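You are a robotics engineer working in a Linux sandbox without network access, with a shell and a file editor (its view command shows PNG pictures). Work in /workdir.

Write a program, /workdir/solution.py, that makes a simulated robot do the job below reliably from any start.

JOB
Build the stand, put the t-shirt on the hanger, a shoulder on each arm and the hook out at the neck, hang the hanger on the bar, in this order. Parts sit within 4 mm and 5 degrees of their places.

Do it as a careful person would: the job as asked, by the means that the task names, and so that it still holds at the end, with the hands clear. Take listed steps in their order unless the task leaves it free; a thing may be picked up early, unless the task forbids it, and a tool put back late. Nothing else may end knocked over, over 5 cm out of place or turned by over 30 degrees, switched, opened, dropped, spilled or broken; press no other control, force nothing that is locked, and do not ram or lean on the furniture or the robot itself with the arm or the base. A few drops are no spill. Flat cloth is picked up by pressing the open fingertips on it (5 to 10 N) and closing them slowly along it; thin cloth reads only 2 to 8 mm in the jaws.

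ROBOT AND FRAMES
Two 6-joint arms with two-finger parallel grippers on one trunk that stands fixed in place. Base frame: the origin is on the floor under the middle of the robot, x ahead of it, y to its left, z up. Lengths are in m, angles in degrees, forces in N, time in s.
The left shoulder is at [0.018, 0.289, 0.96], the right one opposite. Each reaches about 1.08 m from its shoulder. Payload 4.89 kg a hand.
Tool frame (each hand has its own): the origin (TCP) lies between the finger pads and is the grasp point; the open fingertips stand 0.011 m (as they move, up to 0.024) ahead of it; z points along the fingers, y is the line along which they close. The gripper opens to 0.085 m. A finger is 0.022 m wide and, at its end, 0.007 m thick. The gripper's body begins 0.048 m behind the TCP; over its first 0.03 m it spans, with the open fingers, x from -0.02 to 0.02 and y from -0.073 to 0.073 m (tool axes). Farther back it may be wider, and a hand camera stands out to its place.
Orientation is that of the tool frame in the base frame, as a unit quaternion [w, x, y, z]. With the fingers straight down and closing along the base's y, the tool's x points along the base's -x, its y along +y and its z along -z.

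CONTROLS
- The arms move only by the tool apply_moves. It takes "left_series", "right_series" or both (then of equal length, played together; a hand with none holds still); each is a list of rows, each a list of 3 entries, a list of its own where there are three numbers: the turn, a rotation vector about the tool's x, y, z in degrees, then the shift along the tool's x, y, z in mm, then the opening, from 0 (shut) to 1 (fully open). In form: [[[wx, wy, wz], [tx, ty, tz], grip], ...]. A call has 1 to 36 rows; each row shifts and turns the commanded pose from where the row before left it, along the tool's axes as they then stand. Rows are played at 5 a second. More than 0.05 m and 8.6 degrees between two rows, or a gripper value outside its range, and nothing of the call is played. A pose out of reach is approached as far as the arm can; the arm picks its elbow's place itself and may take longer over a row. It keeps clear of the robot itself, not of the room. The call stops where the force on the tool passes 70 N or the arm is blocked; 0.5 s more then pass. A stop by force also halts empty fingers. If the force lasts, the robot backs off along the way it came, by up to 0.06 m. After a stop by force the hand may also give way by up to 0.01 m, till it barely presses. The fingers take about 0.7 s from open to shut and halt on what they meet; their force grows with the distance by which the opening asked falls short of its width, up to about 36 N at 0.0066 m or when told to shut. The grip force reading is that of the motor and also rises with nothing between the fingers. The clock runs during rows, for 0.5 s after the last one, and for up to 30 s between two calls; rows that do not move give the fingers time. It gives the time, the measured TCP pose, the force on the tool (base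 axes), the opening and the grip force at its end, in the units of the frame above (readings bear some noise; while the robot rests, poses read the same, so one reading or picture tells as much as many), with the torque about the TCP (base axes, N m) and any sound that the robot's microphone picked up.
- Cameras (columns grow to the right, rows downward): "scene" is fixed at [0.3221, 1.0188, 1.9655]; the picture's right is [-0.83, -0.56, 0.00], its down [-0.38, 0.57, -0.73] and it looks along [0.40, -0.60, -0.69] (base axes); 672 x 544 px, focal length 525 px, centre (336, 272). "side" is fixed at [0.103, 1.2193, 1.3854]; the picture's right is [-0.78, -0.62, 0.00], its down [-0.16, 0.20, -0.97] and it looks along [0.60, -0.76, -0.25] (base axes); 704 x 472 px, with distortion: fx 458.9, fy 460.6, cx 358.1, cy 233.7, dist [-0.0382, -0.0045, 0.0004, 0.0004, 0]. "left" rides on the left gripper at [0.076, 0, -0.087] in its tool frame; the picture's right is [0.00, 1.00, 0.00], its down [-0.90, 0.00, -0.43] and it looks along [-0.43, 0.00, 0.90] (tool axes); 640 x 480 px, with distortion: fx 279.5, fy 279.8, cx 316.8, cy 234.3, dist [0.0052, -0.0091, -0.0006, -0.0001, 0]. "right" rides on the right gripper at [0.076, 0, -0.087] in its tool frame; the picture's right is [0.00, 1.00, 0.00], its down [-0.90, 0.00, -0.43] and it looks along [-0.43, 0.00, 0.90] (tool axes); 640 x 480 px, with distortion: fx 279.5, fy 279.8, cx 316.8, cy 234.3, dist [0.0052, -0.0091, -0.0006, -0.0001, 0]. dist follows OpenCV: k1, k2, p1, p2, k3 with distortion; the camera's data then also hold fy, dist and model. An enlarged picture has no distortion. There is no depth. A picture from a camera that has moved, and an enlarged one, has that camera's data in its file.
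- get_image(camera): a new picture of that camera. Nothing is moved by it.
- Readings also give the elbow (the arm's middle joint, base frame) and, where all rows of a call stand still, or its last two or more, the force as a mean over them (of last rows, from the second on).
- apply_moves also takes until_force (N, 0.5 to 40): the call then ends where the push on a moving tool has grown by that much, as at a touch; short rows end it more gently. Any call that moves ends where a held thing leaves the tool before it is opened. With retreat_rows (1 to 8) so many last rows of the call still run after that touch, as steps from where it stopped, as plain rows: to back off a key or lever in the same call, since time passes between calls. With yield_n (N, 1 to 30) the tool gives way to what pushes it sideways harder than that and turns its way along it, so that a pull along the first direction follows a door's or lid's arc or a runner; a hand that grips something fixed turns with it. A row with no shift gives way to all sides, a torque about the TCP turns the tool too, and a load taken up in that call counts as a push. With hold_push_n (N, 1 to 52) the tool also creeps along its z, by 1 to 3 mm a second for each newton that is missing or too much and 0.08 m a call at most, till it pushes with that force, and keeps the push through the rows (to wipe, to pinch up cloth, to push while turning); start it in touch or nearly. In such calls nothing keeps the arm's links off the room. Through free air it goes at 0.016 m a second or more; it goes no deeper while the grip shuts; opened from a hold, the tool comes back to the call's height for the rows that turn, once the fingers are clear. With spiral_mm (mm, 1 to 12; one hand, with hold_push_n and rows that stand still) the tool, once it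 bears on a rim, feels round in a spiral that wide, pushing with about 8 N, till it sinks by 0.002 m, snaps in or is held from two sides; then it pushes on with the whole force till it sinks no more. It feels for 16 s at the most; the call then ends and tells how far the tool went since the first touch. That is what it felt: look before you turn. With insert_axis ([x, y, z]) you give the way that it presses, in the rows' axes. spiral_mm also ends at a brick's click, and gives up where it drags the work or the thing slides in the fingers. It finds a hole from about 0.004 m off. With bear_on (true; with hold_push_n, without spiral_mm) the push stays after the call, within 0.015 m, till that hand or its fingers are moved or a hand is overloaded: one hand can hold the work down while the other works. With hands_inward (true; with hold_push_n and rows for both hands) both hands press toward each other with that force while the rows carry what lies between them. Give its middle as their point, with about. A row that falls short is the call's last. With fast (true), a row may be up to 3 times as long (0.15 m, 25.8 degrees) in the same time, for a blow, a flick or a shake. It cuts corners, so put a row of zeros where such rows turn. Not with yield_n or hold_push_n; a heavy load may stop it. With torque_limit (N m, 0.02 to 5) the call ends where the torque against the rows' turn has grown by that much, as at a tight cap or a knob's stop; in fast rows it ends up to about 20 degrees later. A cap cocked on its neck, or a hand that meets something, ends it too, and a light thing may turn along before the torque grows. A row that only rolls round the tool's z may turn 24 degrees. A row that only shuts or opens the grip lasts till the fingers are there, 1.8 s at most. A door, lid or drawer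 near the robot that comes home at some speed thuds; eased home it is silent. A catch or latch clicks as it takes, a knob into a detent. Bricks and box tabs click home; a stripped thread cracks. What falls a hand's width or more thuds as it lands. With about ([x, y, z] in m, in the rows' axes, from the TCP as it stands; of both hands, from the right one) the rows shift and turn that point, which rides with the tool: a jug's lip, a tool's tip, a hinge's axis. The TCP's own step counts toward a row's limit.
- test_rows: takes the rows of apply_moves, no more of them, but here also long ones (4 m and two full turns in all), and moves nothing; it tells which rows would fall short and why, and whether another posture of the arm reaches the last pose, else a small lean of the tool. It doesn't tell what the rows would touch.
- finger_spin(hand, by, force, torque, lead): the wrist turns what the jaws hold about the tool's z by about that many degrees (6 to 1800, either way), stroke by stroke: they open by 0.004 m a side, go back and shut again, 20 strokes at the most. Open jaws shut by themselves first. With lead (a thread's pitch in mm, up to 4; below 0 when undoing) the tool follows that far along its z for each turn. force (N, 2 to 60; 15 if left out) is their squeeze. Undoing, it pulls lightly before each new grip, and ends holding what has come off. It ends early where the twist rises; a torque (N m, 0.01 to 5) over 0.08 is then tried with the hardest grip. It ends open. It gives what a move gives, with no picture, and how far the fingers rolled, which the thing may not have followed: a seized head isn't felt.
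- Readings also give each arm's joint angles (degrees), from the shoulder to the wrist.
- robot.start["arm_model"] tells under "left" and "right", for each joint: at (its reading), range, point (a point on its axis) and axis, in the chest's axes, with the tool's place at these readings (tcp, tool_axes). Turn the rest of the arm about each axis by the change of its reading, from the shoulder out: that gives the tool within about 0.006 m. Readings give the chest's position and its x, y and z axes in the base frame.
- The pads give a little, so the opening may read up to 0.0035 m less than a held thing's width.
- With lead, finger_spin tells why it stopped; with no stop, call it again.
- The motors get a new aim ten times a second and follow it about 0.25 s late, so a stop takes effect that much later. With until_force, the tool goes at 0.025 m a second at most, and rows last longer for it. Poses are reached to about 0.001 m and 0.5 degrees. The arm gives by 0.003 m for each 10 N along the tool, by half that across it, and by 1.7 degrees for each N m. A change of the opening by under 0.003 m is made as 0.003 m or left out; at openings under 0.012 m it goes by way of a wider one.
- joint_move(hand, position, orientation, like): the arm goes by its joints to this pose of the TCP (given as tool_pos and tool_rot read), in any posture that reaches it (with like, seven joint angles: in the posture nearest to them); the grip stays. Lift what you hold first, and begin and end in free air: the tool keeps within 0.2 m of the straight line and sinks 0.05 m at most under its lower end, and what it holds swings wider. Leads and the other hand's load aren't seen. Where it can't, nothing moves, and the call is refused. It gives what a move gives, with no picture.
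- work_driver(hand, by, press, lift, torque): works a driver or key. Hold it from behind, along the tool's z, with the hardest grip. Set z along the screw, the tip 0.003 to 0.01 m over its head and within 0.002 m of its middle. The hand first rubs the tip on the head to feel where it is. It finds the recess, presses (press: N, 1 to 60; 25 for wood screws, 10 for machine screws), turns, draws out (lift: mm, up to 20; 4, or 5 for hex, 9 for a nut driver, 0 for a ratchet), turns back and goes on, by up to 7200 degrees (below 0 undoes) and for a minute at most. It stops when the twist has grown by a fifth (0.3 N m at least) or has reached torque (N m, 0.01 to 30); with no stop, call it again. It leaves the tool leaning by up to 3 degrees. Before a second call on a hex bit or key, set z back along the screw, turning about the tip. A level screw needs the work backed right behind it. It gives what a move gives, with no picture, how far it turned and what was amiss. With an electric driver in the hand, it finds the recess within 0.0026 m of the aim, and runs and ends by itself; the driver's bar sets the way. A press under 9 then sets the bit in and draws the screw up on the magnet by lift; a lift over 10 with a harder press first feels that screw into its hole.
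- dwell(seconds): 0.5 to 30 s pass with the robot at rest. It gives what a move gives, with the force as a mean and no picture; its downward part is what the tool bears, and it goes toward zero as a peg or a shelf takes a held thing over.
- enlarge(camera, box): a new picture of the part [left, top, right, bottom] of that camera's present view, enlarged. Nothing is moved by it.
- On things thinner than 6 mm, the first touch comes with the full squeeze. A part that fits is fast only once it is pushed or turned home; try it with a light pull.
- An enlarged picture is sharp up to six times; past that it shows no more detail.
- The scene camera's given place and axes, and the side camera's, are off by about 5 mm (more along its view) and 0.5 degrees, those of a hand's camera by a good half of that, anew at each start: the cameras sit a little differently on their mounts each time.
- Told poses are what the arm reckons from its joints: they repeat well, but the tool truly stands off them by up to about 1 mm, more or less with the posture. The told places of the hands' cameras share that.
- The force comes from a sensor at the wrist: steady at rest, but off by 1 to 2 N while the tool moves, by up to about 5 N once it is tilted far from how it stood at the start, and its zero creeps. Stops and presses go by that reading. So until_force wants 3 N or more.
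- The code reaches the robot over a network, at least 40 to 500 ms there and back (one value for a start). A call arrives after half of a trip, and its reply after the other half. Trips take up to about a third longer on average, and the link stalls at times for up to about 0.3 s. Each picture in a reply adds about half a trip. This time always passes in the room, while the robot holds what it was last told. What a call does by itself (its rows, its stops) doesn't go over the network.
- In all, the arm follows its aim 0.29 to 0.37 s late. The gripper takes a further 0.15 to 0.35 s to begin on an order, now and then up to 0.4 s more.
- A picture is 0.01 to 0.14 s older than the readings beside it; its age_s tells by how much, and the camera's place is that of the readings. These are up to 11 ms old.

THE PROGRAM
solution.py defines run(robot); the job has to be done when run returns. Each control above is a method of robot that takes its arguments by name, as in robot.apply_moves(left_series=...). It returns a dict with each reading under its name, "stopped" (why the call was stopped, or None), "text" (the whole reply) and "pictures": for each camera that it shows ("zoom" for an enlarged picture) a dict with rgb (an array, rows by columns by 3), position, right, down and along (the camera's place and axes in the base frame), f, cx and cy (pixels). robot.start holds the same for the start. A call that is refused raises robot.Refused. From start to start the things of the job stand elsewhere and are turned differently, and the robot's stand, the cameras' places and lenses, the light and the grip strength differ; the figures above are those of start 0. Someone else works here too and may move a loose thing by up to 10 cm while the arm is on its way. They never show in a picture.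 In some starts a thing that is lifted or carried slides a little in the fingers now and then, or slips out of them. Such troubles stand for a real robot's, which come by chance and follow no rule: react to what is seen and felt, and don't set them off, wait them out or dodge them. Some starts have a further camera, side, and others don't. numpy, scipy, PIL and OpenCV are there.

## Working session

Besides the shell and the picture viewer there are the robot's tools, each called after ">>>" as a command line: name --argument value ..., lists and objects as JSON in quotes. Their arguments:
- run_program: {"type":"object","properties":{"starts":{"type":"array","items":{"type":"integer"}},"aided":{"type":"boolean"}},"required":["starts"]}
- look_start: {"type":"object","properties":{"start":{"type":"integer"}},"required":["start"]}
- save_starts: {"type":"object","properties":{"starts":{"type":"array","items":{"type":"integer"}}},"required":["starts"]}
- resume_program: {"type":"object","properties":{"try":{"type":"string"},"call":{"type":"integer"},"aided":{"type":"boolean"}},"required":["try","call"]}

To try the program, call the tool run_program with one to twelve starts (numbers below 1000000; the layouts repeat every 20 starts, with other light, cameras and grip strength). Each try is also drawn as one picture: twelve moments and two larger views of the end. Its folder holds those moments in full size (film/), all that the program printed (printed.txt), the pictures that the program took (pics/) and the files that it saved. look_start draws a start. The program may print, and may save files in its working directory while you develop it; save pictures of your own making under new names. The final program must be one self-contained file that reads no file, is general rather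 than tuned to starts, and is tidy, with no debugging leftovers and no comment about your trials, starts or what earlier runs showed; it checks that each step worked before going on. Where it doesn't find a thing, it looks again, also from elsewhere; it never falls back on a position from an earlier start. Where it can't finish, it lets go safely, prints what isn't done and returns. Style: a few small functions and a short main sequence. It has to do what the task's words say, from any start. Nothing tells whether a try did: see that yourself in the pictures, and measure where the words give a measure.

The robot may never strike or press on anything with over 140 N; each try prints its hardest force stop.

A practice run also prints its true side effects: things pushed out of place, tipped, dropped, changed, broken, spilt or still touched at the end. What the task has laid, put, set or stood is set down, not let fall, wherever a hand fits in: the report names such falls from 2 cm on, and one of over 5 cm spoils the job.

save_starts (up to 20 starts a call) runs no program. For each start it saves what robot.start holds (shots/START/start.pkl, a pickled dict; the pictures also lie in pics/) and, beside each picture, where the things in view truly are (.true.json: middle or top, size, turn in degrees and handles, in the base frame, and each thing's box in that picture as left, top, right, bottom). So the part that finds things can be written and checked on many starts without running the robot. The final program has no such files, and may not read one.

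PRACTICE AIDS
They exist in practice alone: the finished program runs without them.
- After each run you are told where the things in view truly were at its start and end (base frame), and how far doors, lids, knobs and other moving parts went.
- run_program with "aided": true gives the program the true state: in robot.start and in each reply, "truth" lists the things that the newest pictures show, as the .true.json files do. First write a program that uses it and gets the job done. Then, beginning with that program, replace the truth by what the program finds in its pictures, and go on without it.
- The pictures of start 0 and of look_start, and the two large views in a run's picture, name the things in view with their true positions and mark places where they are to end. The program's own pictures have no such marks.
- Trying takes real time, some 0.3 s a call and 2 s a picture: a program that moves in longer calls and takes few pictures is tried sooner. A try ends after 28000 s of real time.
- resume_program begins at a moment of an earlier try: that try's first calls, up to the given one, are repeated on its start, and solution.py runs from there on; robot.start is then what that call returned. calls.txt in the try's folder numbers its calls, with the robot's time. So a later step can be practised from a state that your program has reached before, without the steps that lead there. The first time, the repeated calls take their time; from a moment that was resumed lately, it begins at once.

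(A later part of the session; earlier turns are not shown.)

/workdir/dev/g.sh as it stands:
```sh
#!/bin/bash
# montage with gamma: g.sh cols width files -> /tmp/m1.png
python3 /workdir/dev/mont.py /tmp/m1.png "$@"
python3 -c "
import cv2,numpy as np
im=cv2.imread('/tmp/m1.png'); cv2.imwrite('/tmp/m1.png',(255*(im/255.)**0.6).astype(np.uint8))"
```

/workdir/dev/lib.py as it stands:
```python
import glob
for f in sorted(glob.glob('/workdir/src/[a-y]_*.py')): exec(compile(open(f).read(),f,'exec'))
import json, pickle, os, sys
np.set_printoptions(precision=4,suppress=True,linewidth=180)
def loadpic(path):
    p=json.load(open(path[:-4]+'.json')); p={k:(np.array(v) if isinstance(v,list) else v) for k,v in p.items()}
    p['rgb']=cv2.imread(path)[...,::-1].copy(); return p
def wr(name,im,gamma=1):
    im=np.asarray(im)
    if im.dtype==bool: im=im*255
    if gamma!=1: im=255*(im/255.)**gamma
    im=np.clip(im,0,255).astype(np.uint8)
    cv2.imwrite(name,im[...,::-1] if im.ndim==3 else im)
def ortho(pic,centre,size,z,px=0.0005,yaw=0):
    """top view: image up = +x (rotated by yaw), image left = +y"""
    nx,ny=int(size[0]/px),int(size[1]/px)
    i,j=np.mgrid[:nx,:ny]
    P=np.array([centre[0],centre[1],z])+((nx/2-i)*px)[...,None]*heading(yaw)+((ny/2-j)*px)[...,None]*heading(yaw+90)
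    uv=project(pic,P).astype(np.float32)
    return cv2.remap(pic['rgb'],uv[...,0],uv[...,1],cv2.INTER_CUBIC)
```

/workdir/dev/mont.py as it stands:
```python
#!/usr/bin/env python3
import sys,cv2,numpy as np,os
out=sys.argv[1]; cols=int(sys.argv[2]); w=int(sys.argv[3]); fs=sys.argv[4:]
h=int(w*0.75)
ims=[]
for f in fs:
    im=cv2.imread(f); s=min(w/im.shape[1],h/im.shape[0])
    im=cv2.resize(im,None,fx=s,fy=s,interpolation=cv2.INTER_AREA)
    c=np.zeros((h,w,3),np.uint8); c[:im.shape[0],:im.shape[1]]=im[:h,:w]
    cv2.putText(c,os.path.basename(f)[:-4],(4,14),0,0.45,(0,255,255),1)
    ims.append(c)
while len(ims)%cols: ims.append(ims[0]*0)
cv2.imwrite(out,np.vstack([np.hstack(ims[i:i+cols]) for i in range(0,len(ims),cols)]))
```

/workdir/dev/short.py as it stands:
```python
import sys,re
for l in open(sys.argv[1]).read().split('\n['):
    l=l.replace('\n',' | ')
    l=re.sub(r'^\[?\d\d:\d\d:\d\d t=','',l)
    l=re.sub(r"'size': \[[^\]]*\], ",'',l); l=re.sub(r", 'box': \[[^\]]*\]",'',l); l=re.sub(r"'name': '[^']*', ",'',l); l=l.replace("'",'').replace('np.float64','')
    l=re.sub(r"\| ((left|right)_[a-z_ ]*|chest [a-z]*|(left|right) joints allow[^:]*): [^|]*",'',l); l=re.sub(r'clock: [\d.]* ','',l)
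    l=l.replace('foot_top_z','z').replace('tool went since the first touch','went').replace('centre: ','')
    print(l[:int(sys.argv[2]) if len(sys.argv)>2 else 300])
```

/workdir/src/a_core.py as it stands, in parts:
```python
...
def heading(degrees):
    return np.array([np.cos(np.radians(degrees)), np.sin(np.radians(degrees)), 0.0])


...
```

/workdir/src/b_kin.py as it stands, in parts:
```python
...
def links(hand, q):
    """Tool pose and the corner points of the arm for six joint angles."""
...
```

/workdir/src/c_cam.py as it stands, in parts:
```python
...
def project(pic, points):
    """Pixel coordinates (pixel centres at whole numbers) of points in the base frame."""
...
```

```bash
cd /workdir && for s in 26 33 41 54 59 208; do echo "== $s"; python3 dev/short.py runs/018_start$s/log.txt 420 | grep -E "over \[|sit 12|released" | sed -e 's/ base \[.*//' -e 's/| hardest press[^|]*//' -e 's/| stops so far[^|]*//' -e 's/; the commanded pose.*//' -e 's/poseerr.*//' -e 's/yaw: [-0-9.]*, //' -e 's/stopped in row 3//' | head -12 | cut -c1-210; done
```

```text
== 26
117.3] over [0.9296 0.1312 0.782 ] off [-0. -0.  0.] expected [0.9297 0.1319 0.9547] truth {[0.93, 0.132, 0.952], tilt: 180, z: [0.784, 1.119]} 
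139.4] sit 12: | the left went: [0.0033, -0.0006, -0.0001] 
179.4] released {[0.931, 0.133, 0.9], tilt: 180, z: [0.732, 1.067]}
198.2] over [ 0.9644 -0.2672  0.782 ] off [-0.  0.  0.] expected [ 0.9646 -0.2678  0.9554] truth {[0.965, -0.268, 0.955], tilt: 180, z: [0.788, 1.123]} 
217.3] sit 12: | the right went: [0.0058, -0.0004, -0.0007] 
256.9] released {[1.024, -0.263, 0.935], tilt: 159, z: [0.775, 1.095]}
276.4] over [0.931 0.133 1.067] off [-0.  0.  0.] expected [0.9312 0.1332 1.1111] truth {[0.93, 0.134, 1.111], tilt: 0, z: [1.073, 1.149]} 
297.7] sit 12: | the left went: [0.0018, 0.0058, 0.0001] 
337.5] released {[0.931, 0.134, 1.07], tilt: 0, z: [1.032, 1.108]}
355.6] over [ 1.024 -0.263  1.095] off [-0.  0.  0.] expected [ 1.024  -0.262   1.1381] truth {[1.025, -0.263, 1.139], tilt: 0, z: [1.101, 1.177]} 
369.6] sit 12: 
391.5] released {[0.931, 0.134, 1.07], tilt: 0, z: [1.032, 1.108]}
== 33
127.4] over [0.9305 0.133  0.782 ] off [ 0.0013 -0.0015  0.    ] expected [0.9319 0.1317 0.9551] truth {[0.929, 0.131, 0.952], tilt: 180, z: [0.785, 1.12]} 
138.1] sit 12: | the left went: [-0.0022, 0.0008, -0.0001] |  (left hand): it sank and bears again, or is held from two sides
175.9] released {[0.924, 0.137, 0.9], tilt: 180, z: [0.732, 1.067]}
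194.8] over [ 0.9235 -0.267   0.782 ] off [ 0.0012 -0.0016  0.    ] expected [ 0.9244 -0.2692  0.9556] truth {[0.925, -0.268, 0.956], tilt: 180, z: [0.788, 1.123]} 
212.8] sit 12: | the right went: [0.006, -0.0005, -0.0009] 
250.2] released {[1.08, -0.226, 0.738], tilt: 87, z: [0.718, 0.757]}
267.9] over [0.924 0.137 1.067] off [ 0.0007 -0.0019  0.    ] expected [0.9243 0.135  1.1119] truth {[0.924, 0.135, 1.112], tilt: 0, z: [1.074, 1.15]} 
285.9] sit 12: | the left went: [0.0057, -0.0015, 0.0] 
318.9] released {[0.924, 0.137, 1.07], tilt: 0, z: [1.032, 1.108]}
333.5] over [ 1.08  -0.226  0.757] off [-0.0001  0.002   0.    ] expected [ 1.0799 -0.224   0.8013] truth {[1.081, -0.223, 0.801], tilt: 0, z: [0.763, 0.839]} 
352.3] sit 12: | the right went: [0.001, 0.006, -0.0004] 
389.3] released {[1.053, -0.214, 0.732], tilt: 90, z: [0.715, 0.748]}
== 41
109.7] over [0.846 0.009 0.782] off [-0.002  -0.0001  0.    ] expected [0.8444 0.0093 0.9551] truth {[0.844, 0.009, 0.956], tilt: 180, z: [0.789, 1.124]} 
117.3] sit 12: | the left went: [0.0031, 0.0003, -0.05] |  (left hand): it sank and bears again, or is held from two sides
141.4] released {[0.847, 0.01, 0.9], tilt: 180, z: [0.732, 1.067]}
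160.0] over [ 0.846 -0.391  0.782] off [ 0.0019 -0.0006  0.    ] expected [ 0.8475 -0.3924  0.9551] truth {[0.848, -0.392, 0.955], tilt: 180, z: [0.788, 1.123]} 
180.4] sit 12: | the right went: [-0.0039, 0.003, -0.0509] |  (right hand): it sank and bears again, or is held from two sides
218.3] released {[0.846, -0.391, 0.9], tilt: 180, z: [0.732, 1.067]}
236.4] over [0.847 0.01  1.067] off [0.0012 0.0016 0.    ] expected [0.8479 0.0109 1.1119] truth {[0.848, 0.01, 1.112], tilt: 0, z: [1.074, 1.15]} 
254.4] sit 12: | the left went: [0.0057, -0.0006, 0.0001] 
286.4] released {[0.847, 0.008, 1.07], tilt: 0, z: [1.032, 1.108]}
301.7] over [ 0.846 -0.391  1.067] off [ 0.0019 -0.0006  0.    ] expected [ 0.8481 -0.3913  1.1115] truth {[0.849, -0.391, 1.111], tilt: 0, z: [1.073, 1.149]} 
319.7] sit 12: | the right went: [0.0055, -0.0017, 0.0001] 
357.6] released {[0.937, -0.463, 0.732], tilt: 90, z: [0.715, 0.748]}
== 54
125.1] over [0.9075 0.2827 0.782 ] off [ 0.0019 -0.0035  0.    ] expected [0.9102 0.2798 0.9554] truth {[0.91, 0.28, 0.955], tilt: 180, z: [0.787, 1.123]} 
137.4] sit 12: | the left went: [-0.0027, 0.0034, -0.0503] |  (left hand): it sank and bears again, or is held from two sides
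161.0] released {[0.907, 0.282, 0.899], tilt: 180, z: [0.732, 1.067]}
183.9] over [ 0.8865 -0.1167  0.782 ] off [-0.0026  0.0031  0.    ] expected [ 0.8842 -0.1139  0.9551] truth {[0.885, -0.114, 0.955], tilt: 180, z: [0.788, 1.123]} 
203.3] sit 12: | the right went: [0.001, 0.0061, -0.0008] 
243.6] released {[1.02, -0.057, 0.735], tilt: 88, z: [0.719, 0.752]}
262.1] over [0.907 0.282 1.067] off [-0.0012 -0.0038  0.    ] expected [0.9058 0.2781 1.1108] truth {[0.872, 0.29, 1.112], tilt: 11, z: [1.072, 1.152]} 
283.4] sit 12: | the left went: [0.0011, 0.0057, 0.0001] 
315.9] released {[0.89, 0.358, 0.732], tilt: 90, z: [0.715, 0.748]}
332.9] over [ 1.02  -0.057  0.752] off [ 0.0026 -0.0031  0.    ] expected [ 1.0224 -0.0599  0.7962] truth {[1.022, -0.06, 0.795], tilt: 0, z: [0.757, 0.834]} 
352.8] sit 12: | the right went: [-0.0022, 0.005, 0.0001] 
392.8] released {[1.032, -0.109, 0.732], tilt: 90, z: [0.715, 0.748]}
== 59
102.3] over [0.9425 0.139  0.782 ] off [-0.0018  0.001   0.    ] expected [0.9409 0.1406 0.9552] truth {[0.942, 0.141, 0.954], tilt: 179, z: [0.786, 1.121]} 
120.0] sit 12: | the left went: [0.0003, 0.0058, -0.0007] 
156.7] released {[0.907, 0.068, 0.926], tilt: 148, z: [0.778, 1.074]}
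172.9] over [ 0.9355 -0.261   0.782 ] off [ 0.0018 -0.0009  0.    ] expected [ 0.9374 -0.2614  0.9552] truth {[0.939, -0.261, 0.955], tilt: 180, z: [0.788, 1.123]} 
190.7] sit 12: | the right went: [0.0007, 0.0061, -0.0008] 
227.7] released {[0.926, -0.466, 0.746], tilt: 90, z: [0.737, 0.755]}
246.8] over [0.907 0.068 1.074] off [-0.0003  0.002   0.    ] expected [0.9064 0.0693 1.1174] truth {[0.907, 0.07, 1.117], tilt: 0, z: [1.079, 1.155]} 
259.6] sit 12: 
287.7] released {[0.888, -0.008, 0.732], tilt: 90, z: [0.715, 0.748]}
301.8] over [ 0.926 -0.466  0.755] off [0.0019 0.0007 0.    ] expected [ 0.9271 -0.4646  0.7987] truth {[0.927, -0.465, 0.8], tilt: 1, z: [0.762, 0.838]} 
319.6] sit 12: | the right went: [0.0054, -0.002, 0.0001] 
356.5] released {[0.95, -0.412, 0.735], tilt: 85, z: [0.716, 0.754]}
== 208
102.4] over [0.906  0.1609 0.782 ] off [-0.0019  0.0035  0.    ] expected [0.904  0.1644 0.9547] truth {[0.904, 0.164, 0.954], tilt: 180, z: [0.787, 1.122]} 
111.2] sit 12: | the left went: [0.0009, -0.0035, -0.0501] |  (left hand): it sank and bears again, or is held from two sides
149.1] released {[0.905, 0.161, 0.9], tilt: 180, z: [0.732, 1.067]}
166.1] over [ 0.892  -0.2389  0.782 ] off [ 0.004  -0.0003  0.    ] expected [ 0.8958 -0.24    0.9556] truth {[0.897, -0.239, 0.957], tilt: 180, z: [0.789, 1.124]} 
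184.4] sit 12: | the right went: [0.0058, -0.0002, -0.0009] 
222.0] released {[1.058, -0.273, 0.808], tilt: 114, z: [0.73, 0.885]}
240.9] over [0.905 0.161 1.067] off [-0.0017  0.0036  0.    ] expected [0.9028 0.1641 1.1107] truth {[0.903, 0.164, 1.111], tilt: 0, z: [1.073, 1.149]} 
259.2] sit 12: | the left went: [0.001, 0.0054, 0.0001] 
297.0] released {[0.826, 0.386, 0.734], tilt: 87, z: [0.716, 0.753]}
312.1] over [ 1.058 -0.273  0.885] off [ 0.001  -0.0039  0.    ] expected [ 1.059  -0.2775  0.9292] truth {[1.059, -0.277, 0.929], tilt: 0, z: [0.891, 0.967]} 
325.3] sit 12: 
359.8] released {[1.064, -0.277, 0.758], tilt: 0, z: [0.72, 0.796]}
```

```bash
cd /workdir && cat > /tmp/a.py <<'EOF'
exec(open('/workdir/dev/lib.py').read())
import re
for f in sorted(glob.glob('/workdir/runs/018_*/log.txt')):
    seen=set()
    for l in open(f).read().split('\n['):
        m=re.search(r'the (left|right) (\w+) leant on something, up to (\d+)',l)
        if m:
            h=m.group(1); q=np.delete(np.array(eval(re.search(h+r'_joint angles: (\[.*\])',l).group(1))),2)
            T,p=links(h,q); k=(h,tuple(p[3].round(1)))
            if k in seen: continue
            seen.add(k); print(f[18:-8],h,m.group(2),m.group(3),'fore',p[3].round(3),'knee',p[4].round(3),'elbow',p[2].round(2),'tcp',T[:3,3].round(3))
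EOF
python3 /tmp/a.py
```

```text
start107 left forearm 76 fore [0.746 0.078 0.823] knee [ 0.69  -0.036  0.823] elbow [0.44 0.23 1.01] tcp [0.906 0.11  0.8  ]
start20 left forearm 78 fore [0.665 0.3   0.801] knee [0.641 0.175 0.801] elbow [0.44 0.34 1.12] tcp [0.875 0.292 0.821]
start20 right forearm 79 fore [ 0.634 -0.351  0.829] knee [ 0.62  -0.224  0.829] elbow [ 0.43 -0.37  1.16] tcp [ 0.83  -0.104  0.929]
start20 right forearm 82 fore [ 0.635 -0.349  0.821] knee [ 0.621 -0.223  0.821] elbow [ 0.43 -0.37  1.16] tcp [ 0.83  -0.104  0.924]
start208 right forearm 35 fore [ 0.83  -0.451  0.803] knee [ 0.836 -0.324  0.803] elbow [ 0.48 -0.43  0.99] tcp [ 1.064 -0.283  0.925]
start208 right forearm 20 fore [ 0.831 -0.445  0.804] knee [ 0.837 -0.318  0.804] elbow [ 0.48 -0.43  0.99] tcp [ 1.065 -0.278  0.926]
start208 left forearm 81 fore [0.675 0.313 0.805] knee [0.654 0.188 0.805] elbow [0.45 0.35 1.12] tcp [0.808 0.374 0.908]
start33 right forearm 30 fore [ 0.821 -0.382  0.811] knee [ 0.816 -0.256  0.811] elbow [ 0.48 -0.4   1.01] tcp [ 1.055 -0.213  0.911]
start41 left forearm 57 fore [0.68  0.001 0.788] knee [ 0.61  -0.104  0.788] elbow [0.41 0.18 1.01] tcp [0.846 0.008 0.799]
start41 right forearm 77 fore [ 0.653 -0.576  0.79 ] knee [ 0.686 -0.454  0.79 ] elbow [ 0.44 -0.52  1.12] tcp [ 0.926 -0.453  0.896]
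start41 right forearm 78 fore [ 0.606 -0.581  0.798] knee [ 0.643 -0.459  0.798] elbow [ 0.43 -0.53  1.14] tcp [ 0.884 -0.459  0.901]
start54 left forearm 43 fore [0.734 0.237 0.82 ] knee [0.702 0.114 0.82 ] elbow [0.45 0.31 1.08] tcp [0.905 0.279 0.825]
start54 right forearm 80 fore [ 0.817 -0.319  0.809] knee [ 0.801 -0.193  0.809] elbow [ 0.48 -0.36  1.  ] tcp [ 1.027 -0.111  0.914]
start59 right forearm 76 fore [ 0.677 -0.543  0.786] knee [ 0.703 -0.419  0.786] elbow [ 0.45 -0.5   1.1 ] tcp [ 0.942 -0.413  0.893]
```

```bash
cd /workdir
ls runs/018_start20 runs/018_start33 | tr '\n' ' ' | sed 's/[a-z_0-9]*\.json //g'; cd runs; ../dev/g.sh 4 480 018_start20/*s.png 018_start33/hook*s.png 018_start33/knob*s.png 018_start33/bar*s.png
```

```text
runs/018_start20: bar11.png bar11s.png cal_left0.png cal_left2.png cal_left3.png cal_left4.png cal_left5.png cal_right0.png cal_right2.png cal_right3.png cal_right4.png cal_right5.png calls.txt film film.png head10.png head10s.png head5.png head5s.png ho112.png ho387.png ho553.png ho643.png hook4.png hook4s.png hook9.png hook9s.png in126.png in188.png in236.png in311.png in400.png in473.png in568.png in661.png joiner3.png joiner8.png knob12.png knob12s.png knob13.png log.txt pics printed.txt rack.png solution.py sv_left0.png sv_left1.png sv_right0.png sv_right1.png  runs/018_start33: bar11.png bar11s.png cal_left2.png cal_left3.png cal_left4.png cal_left5.png cal_right2.png cal_right3.png cal_right4.png cal_right5.png calls.txt film film.png head10.png head10s.png head5.png head5s.png ho115.png ho409.png ho555.png ho647.png hook4.png hook4s.png hook9.png hook9s.png in127.png in194.png in267.png in333.png in422.png in496.png in573.png joiner3.png joiner8.png knob12.png knob12s.png knob13.png knob13s.png log.txt pics printed.txt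 rack.png solution.py sv_left0.png sv_left1.png sv_right0.png sv_right1.png 
```

View /tmp/m1.png

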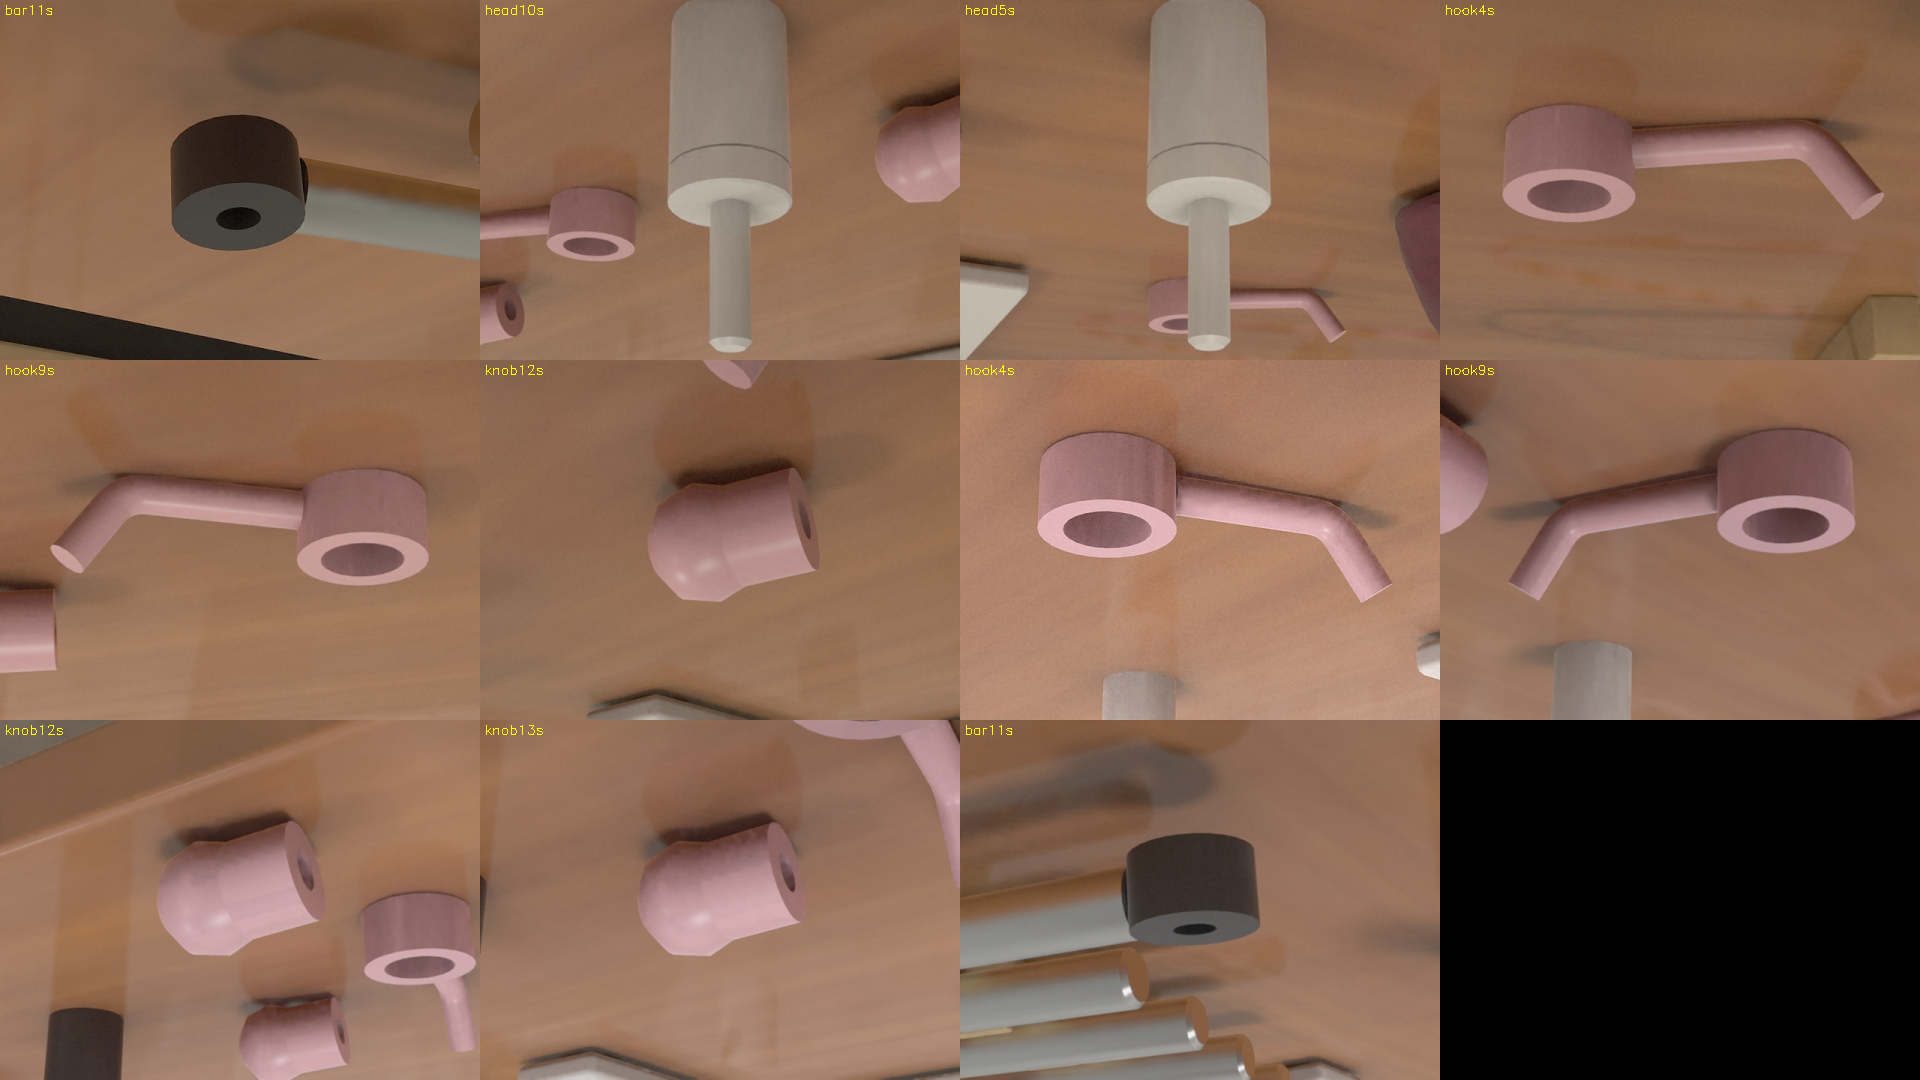

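```bash
cd /workdir/runs/018_start20; ../../dev/g.sh 4 480 sv_left0.png sv_left1.png sv_right1.png rack.png cal_left0.png cal_left4.png cal_right5.png bar11.png head10.png joiner3.png knob12.png hook4.png in126.png in236.png in400.png in568.png
```

```text
(no output)
```

View /tmp/m1.png

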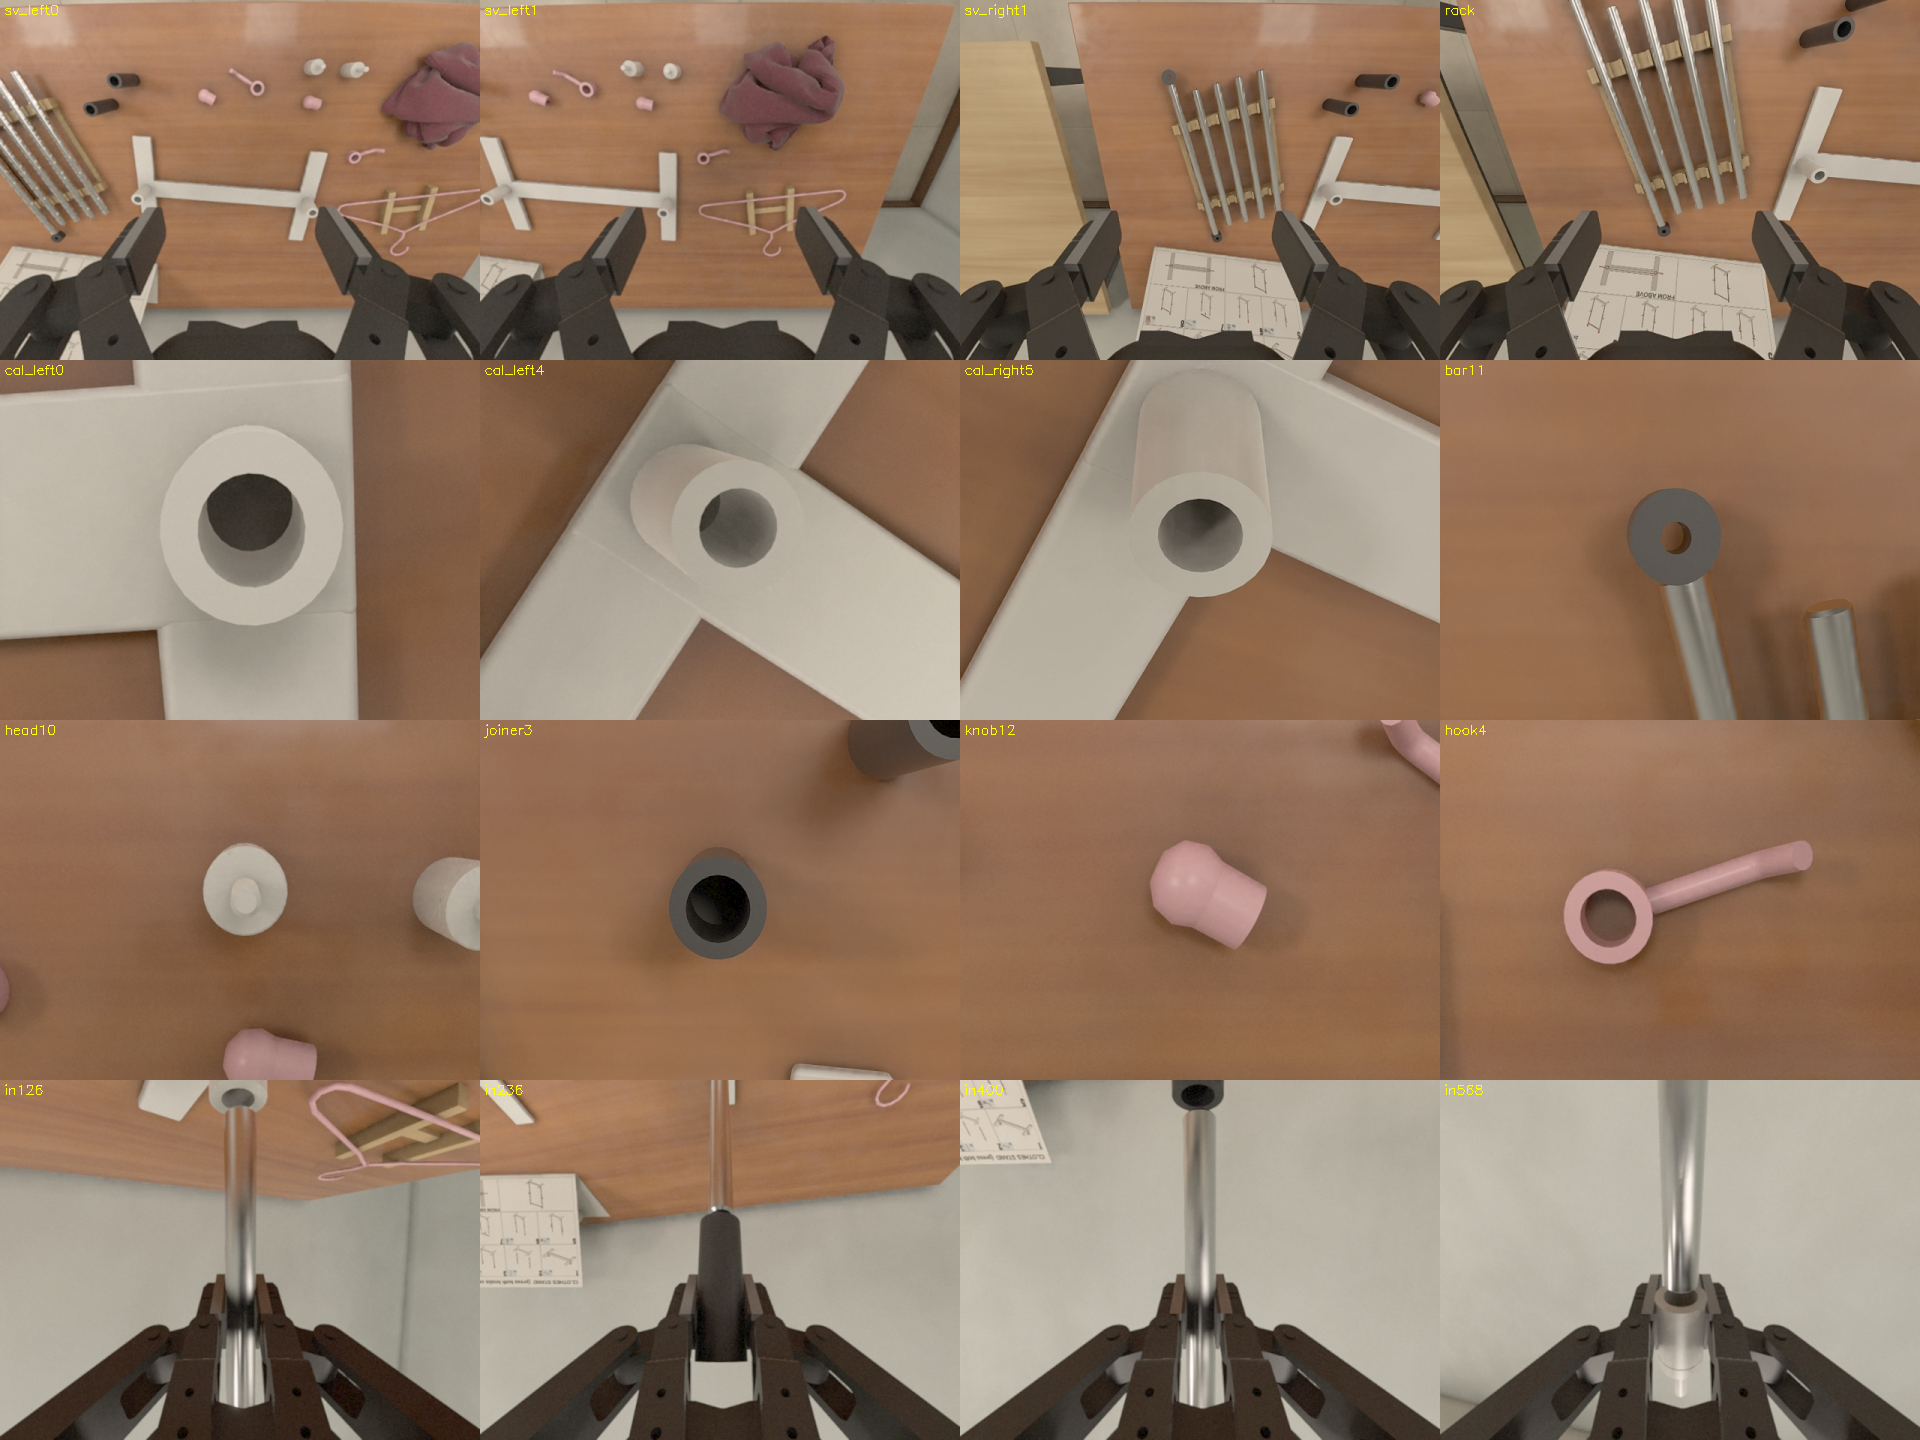

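```bash
cd /workdir && cat > /tmp/a.py <<'EOF'
exec(open('/workdir/dev/lib.py').read())
for nm in ('cal_left0','sv_left0'):
    p=json.load(open(f'runs/018_start20/{nm}.json')); print({k:(np.round(v,3).tolist() if k!='model' else v) for k,v in p.items() if k not in('tools','truth')}); print(np.round(p['tools'][0],3).tolist())
from collections import defaultdict
S=defaultdict(list)
for d in sorted(glob.glob('runs/018_*')):
    for f in sorted(glob.glob(d+'/sv_*.png')):
        p=json.load(open(f[:-4]+'.json')); tr=p.pop('truth'); p={k:(np.array(v) if isinstance(v,list) else v) for k,v in p.items()}
        im=cv2.imread(f)[...,::-1].astype(np.float32); im=cv2.GaussianBlur(im,(0,0),0.8)
        top=im[20:280].reshape(-1,3); tab=np.median(top[top[:,0]>1.6*top[:,2]],0)
        S['table'].append(tab)
        for t in tr:
            c=np.array(t['centre'],float)
            if t['name']=='rail base': c[2]=0.732
            if t['name']=='post head': c[2]=0.75
            if t['name']=='top bar': c=c-0.209*heading(t['yaw'])+0.007*Z
            if t['name']=='hanger': c=c-0.0975*heading(t['yaw']+90)
            u,v=np.round(project(p,c)).astype(int)
            if 10<u<630 and 5<v<270: S[t['name']].append(im[v,u]/tab)
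for k,v in S.items():
    v=np.array(v); 
    if k=='table': print(k,v.min(0),v.max(0),(v/v[:,:1]).min(0),(v/v[:,:1]).max(0)); continue
    f=np.column_stack([v[:,0],v[:,1]/v[:,0],v[:,2]/v[:,0],v[:,2]/v[:,1]])
    print(k,len(v),'r,g/r,b/r,b/g',*[np.percentile(f[:,i],[5,50,95]).round(2) for i in range(4)])
EOF
python3 /tmp/a.py
```

```text
{'position': [0.856, 0.293, 0.981], 'right': [0.156, 0.988, -0.001], 'down': [0.891, -0.141, 0.432], 'along': [0.426, -0.068, -0.902], 'f': 1598.2, 'cx': 318.7, 'cy': 817.7, 'age_s': 0.018}
[[-0.988, 0.156, -0.002, 0.93], [0.156, 0.988, 0.0, 0.282], [0.002, -0.0, -1.0, 0.893], [0.0, 0.0, 0.0, 1.0]]
{'position': [0.585, 0.12, 1.188], 'right': [0.002, 1.0, 0.0], 'down': [0.901, -0.002, 0.433], 'along': [0.433, -0.001, -0.901], 'f': 279.5, 'cx': 316.8, 'cy': 234.3, 'fy': 279.8, 'dist': [0.005, -0.009, -0.001, -0.0, 0.0], 'model': 'radial', 'age_s': 0.034}
[[-1.0, 0.002, 0.0, 0.66], [0.002, 1.0, 0.0, 0.12], [0.0, 0.0, -1.0, 1.1], [0.0, 0.0, 0.0, 1.0]]
table [107.6215  66.1062  39.4465] [158.1464  93.9701  63.2316] [1.     0.5771 0.3445] [1.     0.64   0.4145]
steel tube 59 r,g/r,b/r,b/g [0.73 0.91 1.04] [1.46 1.59 1.63] [1.96 2.26 2.32] [1.34 1.41 1.45]
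tube joiner 47 r,g/r,b/r,b/g [0.14 0.25 0.4 ] [1.12 1.24 1.55] [1.36 1.61 2.29] [1.2  1.31 1.5 ]
side hook 53 r,g/r,b/r,b/g [0.88 1.22 1.57] [0.96 1.11 1.19] [0.97 1.68 1.84] [1.01 1.5  1.57]
post head 53 r,g/r,b/r,b/g [1.   1.31 1.49] [1.42 1.55 1.58] [1.95 2.2  2.32] [1.36 1.43 1.48]
end knob 51 r,g/r,b/r,b/g [1.11 1.55 1.69] [1.07 1.16 1.22] [1.64 1.8  1.91] [1.52 1.56 1.6 ]
t-shirt 21 r,g/r,b/r,b/g [0.45 0.59 0.7 ] [0.83 0.9  1.02] [1.36 1.45 1.62] [1.59 1.62 1.71]
top bar 14 r,g/r,b/r,b/g [0.32 0.44 0.58] [1.17 1.51 1.58] [1.44 2.21 2.37] [1.23 1.46 1.51]
rail base 7 r,g/r,b/r,b/g [1.26 1.49 1.54] [1.55 1.58 1.59] [2.21 2.26 2.34] [1.42 1.44 1.48]
hanger 2 r,g/r,b/r,b/g [1.14 1.19 1.23] [1.09 1.1  1.1 ] [1.53 1.56 1.6 ] [1.4  1.42 1.44]
```

```bash
cd /workdir && cat > /tmp/a.py <<'EOF'
exec(open('/workdir/dev/lib.py').read())
out=[]
for n in range(20):
    th={}
    for f in glob.glob(f'shots/{n}/pics/*.true.json'):
        for x in json.load(open(f))['things']: th[(x['name'],tuple(x['centre']))]=x
    out.append([(x['tilt'],x['foot_top_z'][1]) for x in th.values() if x['name']=='top bar']+[x['tilt'] for x in th.values() if x['name'] in('end knob','side hook')])
print(out)
for d in sorted(glob.glob('runs/018_*')):
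    print(d,[(t['tilt'],t['yaw']) for t in json.load(open(d+'/rack.json'))['truth'] if t['name']=='top bar'])
EOF
python3 /tmp/a.py; cd runs;  ../dev/g.sh 4 480 018_*/bar11.png
```

```text
[[(8, 0.756), 2, 2, 85, 85], [(8, 0.756), 2, 2, 85, 85], [(8, 0.756), 2, 2, 85, 85], [(8, 0.756), 2, 2, 85, 85], [(8, 0.756), 2, 2, 85, 85], [(8, 0.756), 2, 2, 85, 85], [(8, 0.756), 2, 2, 85, 85], [(8, 0.756), 2, 2, 85, 85], [(8, 0.756), 2, 2, 85, 85], [(8, 0.756), 2, 2, 85, 85], [(8, 0.756), 2, 2, 85, 85], [(8, 0.756), 2, 2, 85, 85], [(8, 0.756), 2, 2, 85, 85], [(8, 0.756), 2, 2, 85, 85], [(8, 0.756), 2, 2, 85, 85], [(8, 0.756), 2, 2, 85, 85], [(8, 0.756), 2, 2, 85, 85], [(8, 0.756), 2, 2, 85, 85], [(8, 0.756), 2, 2, 85, 85], [(8, 0.756), 2, 2, 85, 85]]
runs/018_start107 [(8, 18.0)]
runs/018_start20 [(8, 15.0)]
runs/018_start208 [(8, -7.0)]
runs/018_start26 [(8, -2.0)]
runs/018_start33 [(8, -16.0)]
runs/018_start41 [(8, -10.0)]
runs/018_start54 [(8, -7.0)]
runs/018_start59 [(8, -17.0)]
```

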